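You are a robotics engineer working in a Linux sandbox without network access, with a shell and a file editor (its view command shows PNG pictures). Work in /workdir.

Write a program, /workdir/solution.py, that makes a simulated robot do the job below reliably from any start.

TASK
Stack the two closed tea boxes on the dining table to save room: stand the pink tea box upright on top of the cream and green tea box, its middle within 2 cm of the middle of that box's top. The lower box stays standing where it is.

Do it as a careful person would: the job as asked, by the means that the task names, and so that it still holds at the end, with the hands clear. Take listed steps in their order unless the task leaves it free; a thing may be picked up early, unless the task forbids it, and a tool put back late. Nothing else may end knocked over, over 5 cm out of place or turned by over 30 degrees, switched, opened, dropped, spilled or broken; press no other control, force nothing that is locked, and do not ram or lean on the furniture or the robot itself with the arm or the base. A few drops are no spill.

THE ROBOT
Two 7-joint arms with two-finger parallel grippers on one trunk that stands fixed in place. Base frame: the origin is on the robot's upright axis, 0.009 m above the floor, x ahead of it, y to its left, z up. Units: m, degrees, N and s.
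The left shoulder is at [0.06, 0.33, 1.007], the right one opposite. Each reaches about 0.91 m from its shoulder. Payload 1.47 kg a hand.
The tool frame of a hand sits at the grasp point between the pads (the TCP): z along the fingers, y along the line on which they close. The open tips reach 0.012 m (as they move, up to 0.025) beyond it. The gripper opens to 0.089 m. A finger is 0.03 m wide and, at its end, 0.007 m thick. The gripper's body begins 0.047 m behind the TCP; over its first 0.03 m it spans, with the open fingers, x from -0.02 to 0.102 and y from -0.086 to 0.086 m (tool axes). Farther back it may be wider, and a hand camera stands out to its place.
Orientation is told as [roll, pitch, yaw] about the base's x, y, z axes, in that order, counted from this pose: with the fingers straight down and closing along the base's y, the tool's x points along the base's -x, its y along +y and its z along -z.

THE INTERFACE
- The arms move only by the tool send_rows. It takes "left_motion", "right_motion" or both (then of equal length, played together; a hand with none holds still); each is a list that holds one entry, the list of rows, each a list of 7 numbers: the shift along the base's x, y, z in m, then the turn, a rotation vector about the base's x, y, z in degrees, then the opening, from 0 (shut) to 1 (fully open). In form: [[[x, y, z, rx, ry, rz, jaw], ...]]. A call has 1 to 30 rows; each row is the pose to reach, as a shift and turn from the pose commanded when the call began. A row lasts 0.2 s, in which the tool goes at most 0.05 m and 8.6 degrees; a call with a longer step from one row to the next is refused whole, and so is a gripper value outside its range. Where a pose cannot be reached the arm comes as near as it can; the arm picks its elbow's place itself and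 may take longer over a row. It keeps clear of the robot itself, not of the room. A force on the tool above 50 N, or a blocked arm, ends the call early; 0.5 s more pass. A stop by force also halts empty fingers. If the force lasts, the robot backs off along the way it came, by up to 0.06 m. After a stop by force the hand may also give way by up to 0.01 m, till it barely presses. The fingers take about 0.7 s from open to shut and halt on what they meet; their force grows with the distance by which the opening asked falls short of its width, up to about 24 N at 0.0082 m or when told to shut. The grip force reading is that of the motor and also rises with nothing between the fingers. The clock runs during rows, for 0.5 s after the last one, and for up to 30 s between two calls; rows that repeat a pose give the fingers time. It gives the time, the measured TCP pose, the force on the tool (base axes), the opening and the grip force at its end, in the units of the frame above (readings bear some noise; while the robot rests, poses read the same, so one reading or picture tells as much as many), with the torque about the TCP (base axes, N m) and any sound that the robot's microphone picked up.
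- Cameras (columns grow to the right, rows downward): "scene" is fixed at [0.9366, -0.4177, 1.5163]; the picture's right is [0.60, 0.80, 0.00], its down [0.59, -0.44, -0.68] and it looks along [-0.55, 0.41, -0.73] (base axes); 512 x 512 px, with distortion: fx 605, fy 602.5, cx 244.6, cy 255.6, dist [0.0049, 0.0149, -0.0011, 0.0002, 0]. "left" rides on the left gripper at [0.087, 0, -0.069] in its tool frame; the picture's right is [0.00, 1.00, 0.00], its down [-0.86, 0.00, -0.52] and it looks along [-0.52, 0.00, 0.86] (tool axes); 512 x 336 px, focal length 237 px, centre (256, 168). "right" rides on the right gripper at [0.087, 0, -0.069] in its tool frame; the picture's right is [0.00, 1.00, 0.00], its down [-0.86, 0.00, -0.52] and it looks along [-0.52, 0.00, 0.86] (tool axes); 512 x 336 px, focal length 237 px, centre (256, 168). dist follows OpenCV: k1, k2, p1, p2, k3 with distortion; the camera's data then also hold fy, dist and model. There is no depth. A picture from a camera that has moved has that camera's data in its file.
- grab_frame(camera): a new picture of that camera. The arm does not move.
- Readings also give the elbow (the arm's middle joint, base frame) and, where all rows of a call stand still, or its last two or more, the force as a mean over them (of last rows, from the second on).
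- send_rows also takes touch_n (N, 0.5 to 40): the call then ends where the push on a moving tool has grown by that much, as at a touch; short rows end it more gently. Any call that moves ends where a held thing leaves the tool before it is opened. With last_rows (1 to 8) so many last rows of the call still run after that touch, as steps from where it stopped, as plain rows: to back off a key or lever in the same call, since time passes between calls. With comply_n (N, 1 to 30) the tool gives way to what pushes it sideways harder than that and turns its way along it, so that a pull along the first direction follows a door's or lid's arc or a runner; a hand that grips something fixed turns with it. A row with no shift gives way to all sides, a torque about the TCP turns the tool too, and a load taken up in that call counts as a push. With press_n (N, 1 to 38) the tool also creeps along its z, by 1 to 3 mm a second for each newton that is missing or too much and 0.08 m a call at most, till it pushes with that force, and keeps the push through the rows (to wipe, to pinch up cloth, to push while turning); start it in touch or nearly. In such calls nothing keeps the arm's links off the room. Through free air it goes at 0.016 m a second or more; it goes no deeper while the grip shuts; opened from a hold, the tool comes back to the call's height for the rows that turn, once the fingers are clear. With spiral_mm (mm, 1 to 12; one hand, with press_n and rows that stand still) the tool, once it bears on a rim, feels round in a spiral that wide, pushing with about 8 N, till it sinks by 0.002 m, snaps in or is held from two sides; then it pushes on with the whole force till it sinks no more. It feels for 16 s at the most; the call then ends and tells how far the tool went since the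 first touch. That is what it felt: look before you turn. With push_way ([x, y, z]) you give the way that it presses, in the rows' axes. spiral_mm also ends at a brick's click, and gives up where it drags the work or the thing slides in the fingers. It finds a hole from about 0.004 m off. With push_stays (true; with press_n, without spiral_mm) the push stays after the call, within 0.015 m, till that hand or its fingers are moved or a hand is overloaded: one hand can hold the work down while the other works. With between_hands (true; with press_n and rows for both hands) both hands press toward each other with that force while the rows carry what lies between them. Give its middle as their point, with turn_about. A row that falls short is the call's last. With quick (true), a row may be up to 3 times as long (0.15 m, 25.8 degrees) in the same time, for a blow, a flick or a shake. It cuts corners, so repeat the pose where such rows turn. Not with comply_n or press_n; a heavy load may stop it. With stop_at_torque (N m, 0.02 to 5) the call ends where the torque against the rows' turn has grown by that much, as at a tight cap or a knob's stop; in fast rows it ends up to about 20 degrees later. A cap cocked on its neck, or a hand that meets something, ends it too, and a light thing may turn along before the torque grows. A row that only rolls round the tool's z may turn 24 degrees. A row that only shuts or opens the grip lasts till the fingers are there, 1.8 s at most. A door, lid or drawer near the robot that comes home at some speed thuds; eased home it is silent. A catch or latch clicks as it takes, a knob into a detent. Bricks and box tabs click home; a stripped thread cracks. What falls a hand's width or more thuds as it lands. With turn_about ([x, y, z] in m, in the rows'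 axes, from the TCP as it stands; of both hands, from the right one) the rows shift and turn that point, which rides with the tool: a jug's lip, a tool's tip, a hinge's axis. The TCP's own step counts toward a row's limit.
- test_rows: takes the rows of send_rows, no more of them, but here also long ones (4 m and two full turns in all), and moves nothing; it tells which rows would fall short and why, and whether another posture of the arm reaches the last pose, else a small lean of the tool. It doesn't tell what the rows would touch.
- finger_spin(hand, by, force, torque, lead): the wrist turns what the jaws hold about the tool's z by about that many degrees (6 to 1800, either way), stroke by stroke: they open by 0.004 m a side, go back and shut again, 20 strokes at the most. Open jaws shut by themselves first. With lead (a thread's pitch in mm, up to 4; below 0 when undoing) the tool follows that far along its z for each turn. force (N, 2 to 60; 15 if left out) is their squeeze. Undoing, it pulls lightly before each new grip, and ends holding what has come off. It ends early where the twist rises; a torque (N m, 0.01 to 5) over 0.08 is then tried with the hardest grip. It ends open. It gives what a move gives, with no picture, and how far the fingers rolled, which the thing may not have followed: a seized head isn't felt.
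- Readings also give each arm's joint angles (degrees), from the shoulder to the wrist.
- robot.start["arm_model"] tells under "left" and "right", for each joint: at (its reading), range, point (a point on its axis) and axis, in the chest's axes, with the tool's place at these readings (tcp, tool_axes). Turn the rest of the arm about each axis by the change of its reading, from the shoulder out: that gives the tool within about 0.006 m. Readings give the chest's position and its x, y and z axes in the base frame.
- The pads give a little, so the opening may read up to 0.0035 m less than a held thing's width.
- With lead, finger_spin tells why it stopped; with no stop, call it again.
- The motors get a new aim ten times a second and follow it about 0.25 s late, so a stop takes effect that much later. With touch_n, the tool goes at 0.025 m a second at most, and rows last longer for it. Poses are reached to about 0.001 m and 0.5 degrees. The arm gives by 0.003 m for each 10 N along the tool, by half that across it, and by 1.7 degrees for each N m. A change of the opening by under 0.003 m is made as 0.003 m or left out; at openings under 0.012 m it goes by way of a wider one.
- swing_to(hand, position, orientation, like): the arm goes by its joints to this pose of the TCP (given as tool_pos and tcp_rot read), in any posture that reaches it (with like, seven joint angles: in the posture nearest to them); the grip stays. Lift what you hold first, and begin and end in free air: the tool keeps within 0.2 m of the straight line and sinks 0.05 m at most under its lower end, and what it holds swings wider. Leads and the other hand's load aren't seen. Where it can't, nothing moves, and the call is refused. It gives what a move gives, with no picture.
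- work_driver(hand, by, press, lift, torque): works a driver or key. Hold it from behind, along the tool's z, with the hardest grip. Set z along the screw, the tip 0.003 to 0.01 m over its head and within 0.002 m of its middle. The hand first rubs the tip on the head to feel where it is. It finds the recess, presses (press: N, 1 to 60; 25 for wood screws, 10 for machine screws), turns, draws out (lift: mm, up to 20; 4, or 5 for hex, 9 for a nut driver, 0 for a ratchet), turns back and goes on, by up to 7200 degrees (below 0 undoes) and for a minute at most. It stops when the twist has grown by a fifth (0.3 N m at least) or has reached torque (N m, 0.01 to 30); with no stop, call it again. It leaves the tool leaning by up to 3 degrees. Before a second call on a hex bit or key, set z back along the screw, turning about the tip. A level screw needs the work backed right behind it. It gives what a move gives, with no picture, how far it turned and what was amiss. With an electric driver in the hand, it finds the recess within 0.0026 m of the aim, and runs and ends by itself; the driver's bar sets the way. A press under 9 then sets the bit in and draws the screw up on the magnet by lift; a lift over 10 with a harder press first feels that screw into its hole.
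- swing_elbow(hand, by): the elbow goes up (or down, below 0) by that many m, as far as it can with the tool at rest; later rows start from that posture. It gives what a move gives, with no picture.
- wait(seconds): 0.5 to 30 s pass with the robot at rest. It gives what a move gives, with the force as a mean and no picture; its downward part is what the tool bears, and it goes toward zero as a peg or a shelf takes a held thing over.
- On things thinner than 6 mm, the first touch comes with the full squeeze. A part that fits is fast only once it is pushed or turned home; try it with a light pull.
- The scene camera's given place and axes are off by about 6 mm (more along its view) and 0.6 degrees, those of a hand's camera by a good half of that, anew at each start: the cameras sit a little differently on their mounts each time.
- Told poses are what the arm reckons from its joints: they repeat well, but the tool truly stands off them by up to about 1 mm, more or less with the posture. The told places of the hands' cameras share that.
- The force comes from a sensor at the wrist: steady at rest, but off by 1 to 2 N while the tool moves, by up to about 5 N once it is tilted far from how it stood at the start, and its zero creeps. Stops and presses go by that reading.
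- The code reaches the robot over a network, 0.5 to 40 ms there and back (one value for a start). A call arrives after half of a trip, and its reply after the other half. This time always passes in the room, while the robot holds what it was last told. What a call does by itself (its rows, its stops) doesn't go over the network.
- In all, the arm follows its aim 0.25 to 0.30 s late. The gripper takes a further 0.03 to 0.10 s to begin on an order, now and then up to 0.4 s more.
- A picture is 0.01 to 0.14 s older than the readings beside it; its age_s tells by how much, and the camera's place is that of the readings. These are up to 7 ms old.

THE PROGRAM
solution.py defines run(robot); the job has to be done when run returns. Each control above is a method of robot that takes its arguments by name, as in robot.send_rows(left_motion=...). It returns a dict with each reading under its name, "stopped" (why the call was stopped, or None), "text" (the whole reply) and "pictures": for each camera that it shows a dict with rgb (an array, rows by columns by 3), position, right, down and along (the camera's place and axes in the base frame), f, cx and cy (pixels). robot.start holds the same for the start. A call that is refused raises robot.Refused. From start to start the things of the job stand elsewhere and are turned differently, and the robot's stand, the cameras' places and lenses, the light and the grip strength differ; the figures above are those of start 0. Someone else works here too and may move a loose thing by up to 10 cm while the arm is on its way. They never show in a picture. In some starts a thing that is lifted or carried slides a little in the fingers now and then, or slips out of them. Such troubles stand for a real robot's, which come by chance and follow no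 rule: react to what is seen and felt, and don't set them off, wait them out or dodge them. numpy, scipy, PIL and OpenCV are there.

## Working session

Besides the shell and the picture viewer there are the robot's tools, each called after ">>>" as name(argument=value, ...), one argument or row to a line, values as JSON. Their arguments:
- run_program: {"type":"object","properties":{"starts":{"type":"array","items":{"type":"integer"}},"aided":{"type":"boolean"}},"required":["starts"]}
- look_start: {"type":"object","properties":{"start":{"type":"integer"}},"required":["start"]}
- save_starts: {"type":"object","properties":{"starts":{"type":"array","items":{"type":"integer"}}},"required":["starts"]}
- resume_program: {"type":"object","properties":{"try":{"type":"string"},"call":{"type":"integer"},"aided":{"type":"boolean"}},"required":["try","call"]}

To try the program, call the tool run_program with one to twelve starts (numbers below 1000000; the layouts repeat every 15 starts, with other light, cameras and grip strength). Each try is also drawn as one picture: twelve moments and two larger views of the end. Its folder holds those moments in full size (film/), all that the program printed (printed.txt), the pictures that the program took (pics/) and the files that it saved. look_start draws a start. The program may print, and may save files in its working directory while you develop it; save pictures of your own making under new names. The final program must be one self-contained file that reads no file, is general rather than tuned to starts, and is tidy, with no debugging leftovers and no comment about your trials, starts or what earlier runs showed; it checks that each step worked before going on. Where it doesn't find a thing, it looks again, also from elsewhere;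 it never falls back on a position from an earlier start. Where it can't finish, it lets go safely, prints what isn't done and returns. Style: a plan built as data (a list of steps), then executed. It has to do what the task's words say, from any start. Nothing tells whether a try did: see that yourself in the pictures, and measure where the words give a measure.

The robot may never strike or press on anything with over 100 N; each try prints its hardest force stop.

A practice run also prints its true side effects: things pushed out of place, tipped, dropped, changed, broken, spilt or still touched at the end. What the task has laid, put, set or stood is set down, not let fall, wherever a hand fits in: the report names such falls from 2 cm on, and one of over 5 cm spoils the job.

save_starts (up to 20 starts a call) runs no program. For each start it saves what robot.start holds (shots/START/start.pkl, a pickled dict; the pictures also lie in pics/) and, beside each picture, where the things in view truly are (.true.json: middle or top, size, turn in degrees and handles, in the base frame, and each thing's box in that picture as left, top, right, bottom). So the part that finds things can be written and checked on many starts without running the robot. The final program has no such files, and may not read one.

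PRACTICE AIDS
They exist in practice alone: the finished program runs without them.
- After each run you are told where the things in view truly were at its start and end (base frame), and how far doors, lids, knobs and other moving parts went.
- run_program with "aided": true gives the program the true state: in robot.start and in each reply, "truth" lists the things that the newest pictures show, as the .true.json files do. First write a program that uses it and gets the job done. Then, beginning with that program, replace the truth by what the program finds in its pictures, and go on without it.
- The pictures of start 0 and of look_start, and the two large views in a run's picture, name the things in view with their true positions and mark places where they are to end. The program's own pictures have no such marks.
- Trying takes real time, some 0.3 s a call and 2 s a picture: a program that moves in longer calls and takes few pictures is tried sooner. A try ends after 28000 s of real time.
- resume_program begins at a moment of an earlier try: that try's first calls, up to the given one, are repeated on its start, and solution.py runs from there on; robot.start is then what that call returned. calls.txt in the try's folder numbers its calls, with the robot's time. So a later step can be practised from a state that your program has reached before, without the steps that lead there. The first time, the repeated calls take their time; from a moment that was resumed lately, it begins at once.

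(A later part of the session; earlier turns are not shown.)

>>> run_program(
  starts=[61,62,63,67,71,74,170,549,7000,90012,450004,777780],
)

```text
start 61: the program ran to its end; ended at 36 s after 37 calls; force stops 0; side effects: none; picture: runs/026_start61/film.png
truly, at the start (base frame, m): lotus tea box middle [0.644, 0.012, 0.803], turned 102.0 degrees; jasmine tea box middle [0.799, 0.001, 0.803], turned 120.0 degrees
truly, at the end (base frame, m): lotus tea box middle [0.8, -0.001, 0.913], turned 120.0 degrees; jasmine tea box middle [0.799, 0.0, 0.803], turned 120.0 degrees; chilli salt jar lid middle [0.905, 0.016, 0.832], turned -135.0 degrees; chilli salt jar middle [0.905, 0.016, 0.792], turned -135.0 degrees; tissue packet middle [0.799, -0.161, 0.768], turned -45.0 degrees; celadon tea cup middle [0.947, -0.112, 0.771], turned -135.0 degrees; celadon tea cup middle [0.997, -0.062, 0.771], turned -135.0 degrees; celadon tea cup middle [0.997, -0.161, 0.771], turned -135.0 degrees; celadon tea cup middle [1.046, -0.112, 0.771], turned -135.0 degrees; wiping cloth middle [0.956, 0.289, 0.751], its own corners [[0.93, 0.429, 0.751], [0.817, 0.268, 0.751], [0.98, 0.154, 0.751], [1.092, 0.316, 0.751]], 100% lying open
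Done: the pink box stands on the green one, 1 mm from the middle of its top.

start 62: the program ran to its end; ended at 38 s after 37 calls; force stops 0; side effects: none; picture: runs/026_start62/film.png
truly, at the start (base frame, m): lotus tea box middle [0.714, -0.185, 0.799], turned -16.0 degrees; jasmine tea box middle [0.832, 0.023, 0.799], turned 143.0 degrees
truly, at the end (base frame, m): lotus tea box middle [0.833, 0.022, 0.909], turned -37.0 degrees; jasmine tea box middle [0.832, 0.023, 0.799], turned 143.0 degrees; chilli salt jar lid middle [0.918, -0.167, 0.828], turned -142.0 degrees; chilli salt jar middle [0.918, -0.167, 0.788], turned -142.0 degrees; wiping cloth middle [1.0, 0.098, 0.747], its own corners [[0.991, 0.241, 0.747], [0.86, 0.094, 0.747], [1.008, -0.039, 0.747], [1.139, 0.109, 0.747]], 100% lying open
Done: the pink box stands on the green one, 3 mm from the middle of its top.

start 63: the program ran to its end; ended at 41 s after 38 calls; force stops 0; side effects: none; picture: runs/026_start63/film.png
truly, at the start (base frame, m): lotus tea box middle [0.666, 0.102, 0.789], turned 170.0 degrees; jasmine tea box middle [0.806, 0.152, 0.789], turned -52.0 degrees
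truly, at the end (base frame, m): lotus tea box middle [0.806, 0.154, 0.899], turned 128.0 degrees; jasmine tea box middle [0.806, 0.152, 0.789], turned -52.0 degrees; chilli salt jar lid middle [0.917, 0.042, 0.818], turned -132.0 degrees; chilli salt jar middle [0.917, 0.042, 0.778], turned -132.0 degrees; wiping cloth middle [0.954, 0.317, 0.737], its own corners [[0.92, 0.456, 0.737], [0.816, 0.289, 0.737], [0.984, 0.184, 0.737], [1.088, 0.351, 0.737]], 100% lying open; celadon tea cup middle [1.012, -0.031, 0.757], turned -132.0 degrees; celadon tea cup middle [0.965, -0.083, 0.757], turned -132.0 degrees; tissue packet middle [0.819, -0.14, 0.754], turned -42.0 degrees
Done: the pink box stands on the green one, 1 mm from the middle of its top.

start 67: the program ran to its end; ended at 60 s after 62 calls; force stops 0; side effects: none; picture: runs/026_start67/film.png
truly, at the start (base frame, m): lotus tea box middle [0.564, 0.417, 0.799], turned -108.0 degrees; jasmine tea box middle [0.501, 0.716, 0.799], turned 174.0 degrees; chilli salt jar lid middle [0.599, 0.687, 0.827], turned -85.0 degrees; chilli salt jar middle [0.599, 0.687, 0.788], turned -85.0 degrees
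truly, at the end (base frame, m): lotus tea box middle [0.501, 0.717, 0.909], turned 173.0 degrees; jasmine tea box middle [0.501, 0.715, 0.799], turned 174.0 degrees; chilli salt jar lid middle [0.599, 0.687, 0.827], turned -85.0 degrees; chilli salt jar middle [0.599, 0.687, 0.788], turned -85.0 degrees; wiping cloth middle [0.422, 0.901, 0.747], its own corners [[0.297, 0.971, 0.747], [0.349, 0.782, 0.747], [0.541, 0.833, 0.747], [0.489, 1.023, 0.747]], 100% lying open; celadon tea cup middle [0.718, 0.707, 0.766], turned -85.0 degrees; celadon tea cup middle [0.724, 0.637, 0.766], turned -85.0 degrees; banana middle [0.666, 0.929, 0.762]; tissue packet middle [0.666, 0.492, 0.764], turned 4.0 degrees; celadon tea cup middle [0.787, 0.713, 0.766], turned -85.0 degrees; celadon tea cup middle [0.793, 0.643, 0.766], turned -85.0 degrees
Could not carry the pink box over its goal: the pink box is not in the fingers.
Done: the pink box stands on the green one, 1 mm from the middle of its top.

start 71: the program ran to its end; ended at 41 s after 38 calls; force stops 0; side effects: none; picture: runs/026_start71/film.png
truly, at the start (base frame, m): lotus tea box middle [0.661, -0.262, 0.797], turned -73.0 degrees; jasmine tea box middle [0.749, -0.027, 0.797], turned -55.0 degrees
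truly, at the end (base frame, m): lotus tea box middle [0.751, -0.025, 0.907], turned -11.0 degrees; jasmine tea box middle [0.748, -0.027, 0.797], turned -55.0 degrees; chilli salt jar lid middle [0.936, -0.175, 0.825], turned -142.0 degrees; chilli salt jar middle [0.936, -0.175, 0.786], turned -142.0 degrees; wiping cloth middle [1.019, 0.09, 0.745], its own corners [[1.009, 0.233, 0.745], [0.878, 0.086, 0.745], [1.026, -0.047, 0.745], [1.157, 0.101, 0.745]], 100% lying open; tissue packet middle [0.809, -0.338, 0.762], turned -52.0 degrees
Done: the pink box stands on the green one, 1 mm from the middle of its top.

start 74: the program ran to its end; ended at 42 s after 37 calls; force stops 0; side effects: none; picture: runs/026_start74/film.png
truly, at the start (base frame, m): lotus tea box middle [0.749, 0.19, 0.801], turned 34.0 degrees; jasmine tea box middle [0.66, -0.089, 0.801], turned 109.0 degrees
truly, at the end (base frame, m): lotus tea box middle [0.662, -0.089, 0.911], turned -70.0 degrees; jasmine tea box middle [0.66, -0.089, 0.801], turned 109.0 degrees; tissue packet middle [0.806, -0.153, 0.766], turned -39.0 degrees; chilli salt jar lid middle [0.894, 0.034, 0.83], turned -129.0 degrees; chilli salt jar middle [0.894, 0.034, 0.79], turned -129.0 degrees; celadon tea cup middle [0.949, -0.089, 0.769], turned -129.0 degrees
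Done: the pink box stands on the green one, 1 mm from the middle of its top.

start 170: the program ran to its end; ended at 36 s after 37 calls; force stops 0; side effects: none; picture: runs/026_start170/film.png
truly, at the start (base frame, m): lotus tea box middle [0.708, 0.06, 0.798], turned 157.0 degrees; jasmine tea box middle [0.634, -0.014, 0.798], turned -139.0 degrees
truly, at the end (base frame, m): lotus tea box middle [0.634, -0.011, 0.908], turned 158.0 degrees; jasmine tea box middle [0.634, -0.014, 0.798], turned -139.0 degrees; chilli salt jar lid middle [0.913, -0.016, 0.826], turned -136.0 degrees; tissue packet middle [0.805, -0.191, 0.763], turned -46.0 degrees; chilli salt jar middle [0.913, -0.016, 0.787], turned -136.0 degrees
Done: the pink box stands on the green one, 4 mm from the middle of its top.

start 549: the program ran to its end; ended at 39 s after 37 calls; force stops 0; side effects: none; picture: runs/026_start549/film.png
truly, at the start (base frame, m): lotus tea box middle [0.827, -0.041, 0.786], turned 7.0 degrees; jasmine tea box middle [0.766, -0.151, 0.786], turned -24.0 degrees
truly, at the end (base frame, m): lotus tea box middle [0.767, -0.151, 0.896], turned -22.0 degrees; jasmine tea box middle [0.767, -0.151, 0.786], turned -24.0 degrees; chilli salt jar lid middle [0.953, -0.058, 0.814], turned -136.0 degrees; tissue packet middle [0.843, -0.233, 0.751], turned -46.0 degrees; chilli salt jar middle [0.953, -0.058, 0.775], turned -136.0 degrees; celadon tea cup middle [0.992, -0.186, 0.753], turned -136.0 degrees; toothpick box middle [0.897, -0.402, 0.766], turned -116.0 degrees; celadon tea cup middle [1.043, -0.138, 0.753], turned -136.0 degrees; celadon tea cup middle [1.041, -0.237, 0.753], turned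 -136.0 degrees
Done: the pink box stands on the green one, 1 mm from the middle of its top.

start 7000: the program ran to its end; ended at 36 s after 37 calls; force stops 0; side effects: none; picture: runs/026_start7000/film.png
truly, at the start (base frame, m): lotus tea box middle [0.561, 0.007, 0.794], turned -87.0 degrees; jasmine tea box middle [0.685, 0.052, 0.794], turned -103.0 degrees
truly, at the end (base frame, m): lotus tea box middle [0.688, 0.05, 0.904], turned -103.0 degrees; jasmine tea box middle [0.685, 0.051, 0.794], turned -103.0 degrees; chilli salt jar lid middle [0.874, 0.0, 0.822], turned -132.0 degrees; chilli salt jar middle [0.874, 0.0, 0.783], turned -132.0 degrees; tissue packet middle [0.777, -0.181, 0.759], turned -42.0 degrees; celadon tea cup middle [0.922, -0.125, 0.761], turned -132.0 degrees; celadon tea cup middle [0.97, -0.073, 0.761], turned -132.0 degrees
Done: the pink box stands on the green one, 4 mm from the middle of its top.

start 90012: the program ran to its end; ended at 37 s after 38 calls; force stops 0; side effects: none; picture: runs/026_start90012/film.png
truly, at the start (base frame, m): lotus tea box middle [0.572, -0.077, 0.797], turned 49.0 degrees; jasmine tea box middle [0.757, 0.025, 0.797], turned 30.0 degrees
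truly, at the end (base frame, m): lotus tea box middle [0.758, 0.024, 0.907], turned 29.0 degrees; jasmine tea box middle [0.757, 0.025, 0.797], turned 30.0 degrees; chilli salt jar lid middle [0.918, -0.087, 0.826], turned -142.0 degrees; chilli salt jar middle [0.918, -0.087, 0.786], turned -142.0 degrees; tissue packet middle [0.791, -0.25, 0.762], turned -52.0 degrees; celadon tea cup middle [0.944, -0.218, 0.765], turned -142.0 degrees; celadon tea cup middle [0.999, -0.175, 0.765], turned -142.0 degrees; wiping cloth middle [1.001, 0.178, 0.745], its own corners [[0.991, 0.321, 0.745], [0.86, 0.174, 0.745], [1.008, 0.041, 0.745], [1.139, 0.188, 0.745]], 100% lying open
Done: the pink box stands on the green one, 1 mm from the middle of its top.

start 450004: the program ran to its end; ended at 39 s after 37 calls; force stops 0; side effects: none; picture: runs/026_start450004/film.png
truly, at the start (base frame, m): lotus tea box middle [0.804, -0.166, 0.788], turned -138.0 degrees; jasmine tea box middle [0.628, -0.149, 0.788], turned -178.0 degrees
truly, at the end (base frame, m): lotus tea box middle [0.628, -0.148, 0.898], turned -179.0 degrees; jasmine tea box middle [0.628, -0.149, 0.788], turned -178.0 degrees; tissue packet middle [0.816, -0.286, 0.753], turned -49.0 degrees; chilli salt jar lid middle [0.934, -0.118, 0.816], turned -139.0 degrees; chilli salt jar middle [0.934, -0.118, 0.777], turned -139.0 degrees
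Done: the pink box stands on the green one, 1 mm from the middle of its top.

start 777780: the program ran to its end; ended at 39 s after 37 calls; force stops 0; side effects: none; picture: runs/026_start777780/film.png
truly, at the start (base frame, m): lotus tea box middle [0.618, -0.166, 0.791], turned 120.0 degrees; jasmine tea box middle [0.761, -0.08, 0.791], turned -96.0 degrees
truly, at the end (base frame, m): lotus tea box middle [0.762, -0.078, 0.901], turned 159.0 degrees; jasmine tea box middle [0.761, -0.08, 0.791], turned -96.0 degrees; chilli salt jar lid middle [0.931, -0.098, 0.82], turned -141.0 degrees; chilli salt jar middle [0.931, -0.098, 0.78], turned -141.0 degrees; tissue packet middle [0.809, -0.263, 0.756], turned -51.0 degrees; celadon tea cup middle [0.961, -0.228, 0.759], turned -141.0 degrees; celadon tea cup middle [1.015, -0.184, 0.759], turned -141.0 degrees
Done: the pink box stands on the green one, 2 mm from the middle of its top.
```

```bash
cd /workdir && python - <<'EOF'
import glob,numpy as np
from PIL import Image,ImageDraw
ims=[]
for d in sorted(glob.glob('runs/026_*')):
    im=Image.open(d+'/film.png').convert('RGB').crop((120,600,520,1000)).resize((330,330)); ImageDraw.Draw(im).text((4,4),d[9:],fill=(255,0,0)); ims.append(np.array(im))
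Image.fromarray(np.vstack([np.hstack(ims[i:i+4]) for i in (0,4,8)])).save('ends_026.png')
EOF
```

```text
(no output)
```

View /workdir/ends_026.png

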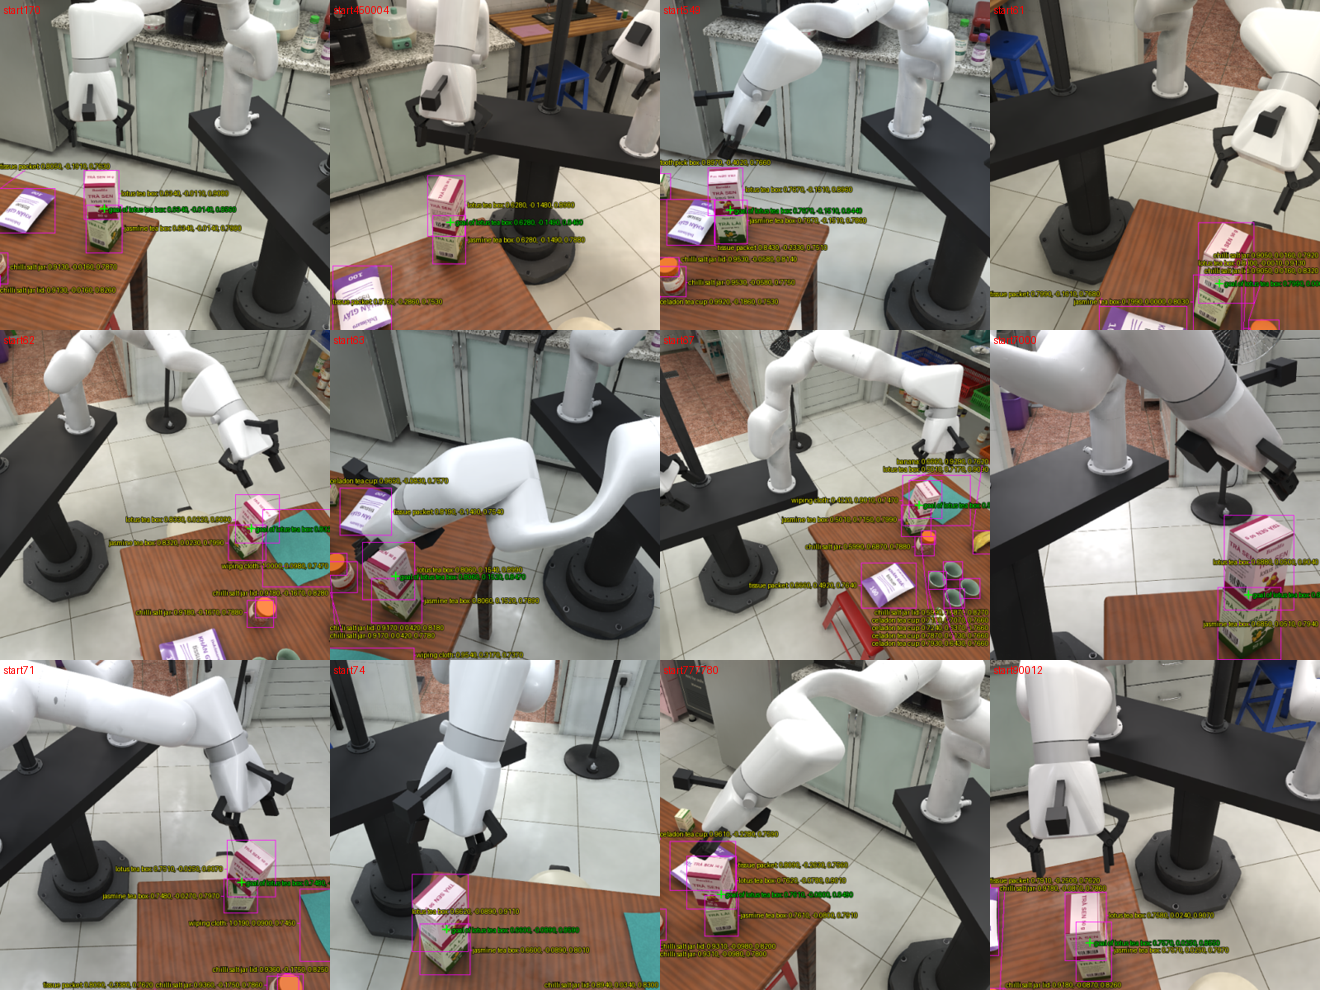

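View /workdir/runs/026_start67/film.png

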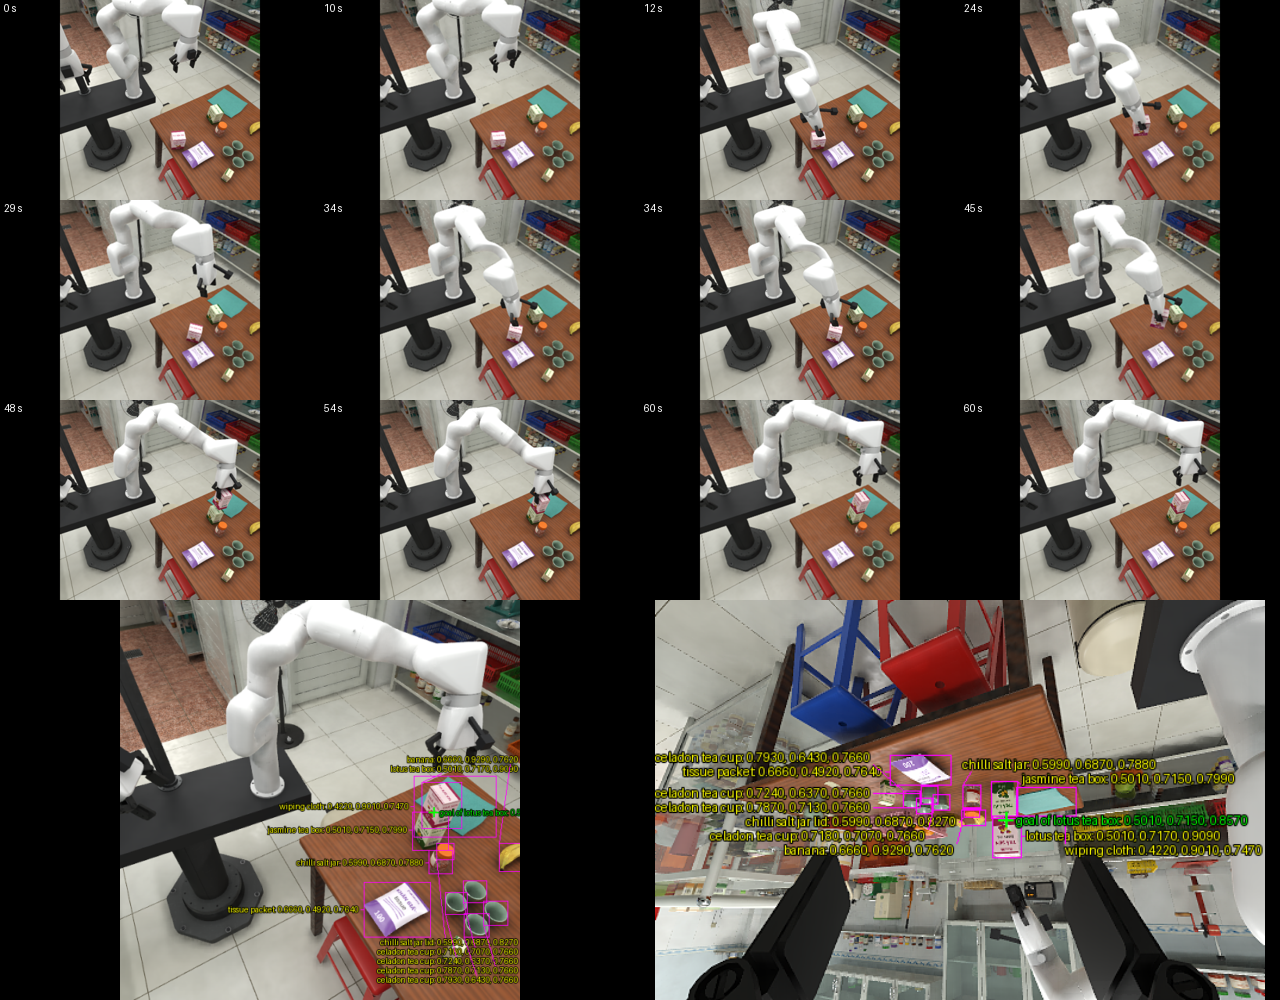

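```bash
cd /workdir && sed -n 20,34p runs/026_start67/calls.txt | tr '\n' ';'; md5sum solution.py
```

```text
20 23.8 s grab_frame;21 23.8 s grab_frame;22 24.3 s test_rows;23 26.2 s send_rows;24 27.5 s send_rows;25 29.1 s send_rows;26 29.1 s grab_frame;27 29.1 s grab_frame;28 29.2 s grab_frame;29 34.2 s swing_to;30 34.2 s test_rows;31 34.2 s grab_frame;32 34.3 s grab_frame;33 34.3 s grab_frame;34 35.7 s send_rows;f93ee284217c3d6af407e85e1848ad48  solution.py
```

>>> run_program(
  starts=[66,68,73,77,82,86,89,93,185,2004,31339,999990],
)

```text
start 66: the program ran to its end; ended at 37 s after 37 calls; force stops 0; side effects: none; picture: runs/027_start66/film.png
truly, at the start (base frame, m): lotus tea box middle [0.572, -0.068, 0.801], turned -107.0 degrees; jasmine tea box middle [0.722, -0.133, 0.801], turned -41.0 degrees
truly, at the end (base frame, m): lotus tea box middle [0.722, -0.131, 0.911], turned -117.0 degrees; jasmine tea box middle [0.722, -0.133, 0.801], turned -41.0 degrees; chilli salt jar lid middle [0.95, -0.084, 0.83], turned -137.0 degrees; tissue packet middle [0.837, -0.257, 0.766], turned -47.0 degrees; chilli salt jar middle [0.95, -0.084, 0.79], turned -137.0 degrees; celadon tea cup middle [0.987, -0.213, 0.769], turned -137.0 degrees; toothpick box middle [0.877, -0.438, 0.781], turned -117.0 degrees; celadon tea cup middle [1.039, -0.166, 0.769], turned -137.0 degrees
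Done: the pink box stands on the green one, 1 mm from the middle of its top.

start 68: the program ran to its end; ended at 38 s after 38 calls; force stops 0; side effects: none; picture: runs/027_start68/film.png
truly, at the start (base frame, m): lotus tea box middle [0.515, -0.016, 0.787], turned 127.0 degrees; jasmine tea box middle [0.671, 0.085, 0.787], turned 121.0 degrees
truly, at the end (base frame, m): lotus tea box middle [0.674, 0.086, 0.897], turned 120.0 degrees; jasmine tea box middle [0.671, 0.085, 0.787], turned 121.0 degrees; chilli salt jar lid middle [0.883, 0.001, 0.815], turned -132.0 degrees; chilli salt jar middle [0.883, 0.001, 0.776], turned -132.0 degrees; tissue packet middle [0.786, -0.181, 0.752], turned -42.0 degrees; wiping cloth middle [0.92, 0.276, 0.735], its own corners [[0.886, 0.416, 0.735], [0.782, 0.249, 0.735], [0.95, 0.143, 0.735], [1.054, 0.31, 0.735]], 100% lying open
Done: the pink box stands on the green one, 1 mm from the middle of its top.

start 73: the program ran to its end; ended at 40 s after 37 calls; force stops 0; side effects: none; picture: runs/027_start73/film.png
truly, at the start (base frame, m): lotus tea box middle [0.621, 0.141, 0.798], turned 44.0 degrees; jasmine tea box middle [0.691, 0.223, 0.798], turned 147.0 degrees
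truly, at the end (base frame, m): lotus tea box middle [0.691, 0.222, 0.908], turned -32.0 degrees; jasmine tea box middle [0.691, 0.223, 0.798], turned 147.0 degrees; chilli salt jar lid middle [0.938, 0.108, 0.826], turned -129.0 degrees; chilli salt jar middle [0.938, 0.108, 0.787], turned -129.0 degrees; wiping cloth middle [0.96, 0.385, 0.746], its own corners [[0.919, 0.522, 0.746], [0.824, 0.35, 0.746], [0.998, 0.253, 0.746], [1.093, 0.426, 0.746]], 100% lying open
Done: the pink box stands on the green one, 2 mm from the middle of its top.

start 77: the program ran to its end; ended at 38 s after 37 calls; force stops 0; side effects: none; picture: runs/027_start77/film.png
truly, at the start (base frame, m): lotus tea box middle [0.714, -0.185, 0.79], turned -16.0 degrees; jasmine tea box middle [0.832, 0.023, 0.79], turned 143.0 degrees
truly, at the end (base frame, m): lotus tea box middle [0.833, 0.024, 0.9], turned -37.0 degrees; jasmine tea box middle [0.832, 0.023, 0.79], turned 143.0 degrees; chilli salt jar lid middle [0.918, -0.167, 0.819], turned -142.0 degrees; chilli salt jar middle [0.918, -0.167, 0.779], turned -142.0 degrees; wiping cloth middle [1.0, 0.098, 0.738], its own corners [[0.991, 0.241, 0.738], [0.86, 0.094, 0.738], [1.008, -0.039, 0.738], [1.139, 0.109, 0.738]], 100% lying open
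Done: the pink box stands on the green one, 0 mm from the middle of its top.

start 82: the program ran to its end; ended at 38 s after 37 calls; force stops 0; side effects: none; picture: runs/027_start82/film.png
truly, at the start (base frame, m): lotus tea box middle [0.564, 0.417, 0.79], turned -108.0 degrees; jasmine tea box middle [0.501, 0.716, 0.79], turned 174.0 degrees; chilli salt jar lid middle [0.599, 0.687, 0.819], turned -85.0 degrees
truly, at the end (base frame, m): lotus tea box middle [0.5, 0.718, 0.9], turned 174.0 degrees; jasmine tea box middle [0.501, 0.716, 0.79], turned 174.0 degrees; chilli salt jar lid middle [0.599, 0.687, 0.819], turned -85.0 degrees; chilli salt jar middle [0.599, 0.687, 0.779], turned -85.0 degrees; wiping cloth middle [0.422, 0.901, 0.738], its own corners [[0.297, 0.971, 0.738], [0.349, 0.782, 0.738], [0.541, 0.833, 0.738], [0.489, 1.023, 0.738]], 100% lying open; celadon tea cup middle [0.718, 0.707, 0.758], turned -85.0 degrees; celadon tea cup middle [0.724, 0.637, 0.758], turned -85.0 degrees; banana middle [0.666, 0.929, 0.754]; tissue packet middle [0.666, 0.492, 0.755], turned 5.0 degrees; celadon tea cup middle [0.787, 0.713, 0.758], turned -85.0 degrees; celadon tea cup middle [0.793, 0.643, 0.758], turned -85.0 degrees
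Done: the pink box stands on the green one, 1 mm from the middle of its top.

start 86: the program ran to its end; ended at 41 s after 37 calls; force stops 0; side effects: none; picture: runs/027_start86/film.png
truly, at the start (base frame, m): lotus tea box middle [0.661, -0.262, 0.79], turned -73.0 degrees; jasmine tea box middle [0.749, -0.027, 0.79], turned -55.0 degrees
truly, at the end (base frame, m): lotus tea box middle [0.749, -0.029, 0.9], turned 4.0 degrees; jasmine tea box middle [0.748, -0.027, 0.79], turned -55.0 degrees; chilli salt jar lid middle [0.936, -0.175, 0.818], turned -142.0 degrees; chilli salt jar middle [0.936, -0.175, 0.779], turned -142.0 degrees; tissue packet middle [0.809, -0.338, 0.755], turned -52.0 degrees; wiping cloth middle [1.019, 0.09, 0.738], its own corners [[1.009, 0.233, 0.738], [0.878, 0.086, 0.738], [1.026, -0.047, 0.738], [1.157, 0.101, 0.738]], 100% lying open
Done: the pink box stands on the green one, 3 mm from the middle of its top.

start 89: the program ran to its end; ended at 40 s after 37 calls; force stops 0; side effects: none; picture: runs/027_start89/film.png
truly, at the start (base frame, m): lotus tea box middle [0.749, 0.19, 0.786], turned 34.0 degrees; jasmine tea box middle [0.66, -0.089, 0.786], turned 109.0 degrees
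truly, at the end (base frame, m): lotus tea box middle [0.661, -0.088, 0.896], turned -72.0 degrees; jasmine tea box middle [0.66, -0.089, 0.786], turned 109.0 degrees; tissue packet middle [0.806, -0.153, 0.751], turned -39.0 degrees; chilli salt jar lid middle [0.894, 0.034, 0.814], turned -129.0 degrees; chilli salt jar middle [0.894, 0.034, 0.775], turned -129.0 degrees; celadon tea cup middle [0.949, -0.089, 0.753], turned -129.0 degrees; celadon tea cup middle [0.993, -0.035, 0.753], turned -129.0 degrees
Done: the pink box stands on the green one, 1 mm from the middle of its top.

start 93: the program ran to its end; ended at 39 s after 37 calls; force stops 0; side effects: none; picture: runs/027_start93/film.png
truly, at the start (base frame, m): lotus tea box middle [0.666, 0.102, 0.796], turned 170.0 degrees; jasmine tea box middle [0.806, 0.152, 0.796], turned -52.0 degrees
truly, at the end (base frame, m): lotus tea box middle [0.806, 0.152, 0.906], turned 127.0 degrees; jasmine tea box middle [0.806, 0.152, 0.796], turned -52.0 degrees; chilli salt jar lid middle [0.917, 0.042, 0.824], turned -132.0 degrees; chilli salt jar middle [0.917, 0.042, 0.785], turned -132.0 degrees; wiping cloth middle [0.954, 0.317, 0.744], its own corners [[0.92, 0.456, 0.744], [0.816, 0.289, 0.744], [0.984, 0.184, 0.744], [1.088, 0.351, 0.744]], 100% lying open; celadon tea cup middle [1.012, -0.031, 0.763], turned -132.0 degrees; celadon tea cup middle [0.965, -0.083, 0.763], turned -132.0 degrees; tissue packet middle [0.819, -0.14, 0.761], turned -42.0 degrees
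Done: the pink box stands on the green one, 1 mm from the middle of its top.

start 185: the program ran to its end; ended at 37 s after 38 calls; force stops 0; side effects: none; picture: runs/027_start185/film.png
truly, at the start (base frame, m): lotus tea box middle [0.708, 0.06, 0.802], turned 157.0 degrees; jasmine tea box middle [0.634, -0.014, 0.802], turned -139.0 degrees
truly, at the end (base frame, m): lotus tea box middle [0.635, -0.014, 0.912], turned 162.0 degrees; jasmine tea box middle [0.634, -0.014, 0.802], turned -139.0 degrees; chilli salt jar lid middle [0.913, -0.016, 0.83], turned -136.0 degrees; tissue packet middle [0.805, -0.191, 0.767], turned -46.0 degrees; chilli salt jar middle [0.913, -0.016, 0.791], turned -136.0 degrees
Done: the pink box stands on the green one, 1 mm from the middle of its top.

start 2004: the program ran to its end; ended at 39 s after 37 calls; force stops 0; side effects: none; picture: runs/027_start2004/film.png
truly, at the start (base frame, m): lotus tea box middle [0.827, -0.041, 0.792], turned 7.0 degrees; jasmine tea box middle [0.766, -0.151, 0.792], turned -24.0 degrees
truly, at the end (base frame, m): lotus tea box middle [0.767, -0.151, 0.902], turned -24.0 degrees; jasmine tea box middle [0.766, -0.151, 0.792], turned -24.0 degrees; chilli salt jar lid middle [0.953, -0.058, 0.821], turned -136.0 degrees; tissue packet middle [0.843, -0.233, 0.757], turned -46.0 degrees; chilli salt jar middle [0.953, -0.058, 0.781], turned -136.0 degrees; celadon tea cup middle [0.992, -0.186, 0.76], turned -136.0 degrees; toothpick box middle [0.897, -0.402, 0.772], turned -116.0 degrees; celadon tea cup middle [1.043, -0.138, 0.76], turned -136.0 degrees; celadon tea cup middle [1.041, -0.237, 0.76], turned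 -136.0 degrees
Done: the pink box stands on the green one, 1 mm from the middle of its top.

start 31339: the program ran to its end; ended at 40 s after 38 calls; force stops 0; side effects: none; picture: runs/027_start31339/film.png
truly, at the start (base frame, m): lotus tea box middle [0.804, -0.166, 0.794], turned -138.0 degrees; jasmine tea box middle [0.628, -0.149, 0.794], turned -178.0 degrees
truly, at the end (base frame, m): lotus tea box middle [0.628, -0.148, 0.904], turned -178.0 degrees; jasmine tea box middle [0.628, -0.149, 0.794], turned -178.0 degrees; tissue packet middle [0.816, -0.286, 0.759], turned -49.0 degrees; chilli salt jar lid middle [0.934, -0.118, 0.823], turned -139.0 degrees; chilli salt jar middle [0.934, -0.118, 0.783], turned -139.0 degrees
Done: the pink box stands on the green one, 1 mm from the middle of its top.

start 999990: the program ran to its end; ended at 40 s after 37 calls; force stops 0; side effects: none; picture: runs/027_start999990/film.png
truly, at the start (base frame, m): lotus tea box middle [0.618, -0.166, 0.792], turned 120.0 degrees; jasmine tea box middle [0.761, -0.08, 0.792], turned -96.0 degrees
truly, at the end (base frame, m): lotus tea box middle [0.761, -0.082, 0.902], turned 158.0 degrees; jasmine tea box middle [0.761, -0.08, 0.792], turned -96.0 degrees; chilli salt jar lid middle [0.931, -0.098, 0.82], turned -141.0 degrees; chilli salt jar middle [0.931, -0.098, 0.781], turned -141.0 degrees; tissue packet middle [0.809, -0.263, 0.757], turned -51.0 degrees; celadon tea cup middle [0.961, -0.228, 0.759], turned -141.0 degrees; celadon tea cup middle [1.015, -0.184, 0.759], turned -141.0 degrees; celadon tea cup middle [1.006, -0.282, 0.759], turned -141.0 degrees
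Done: the pink box stands on the green one, 2 mm from the middle of its top.
```

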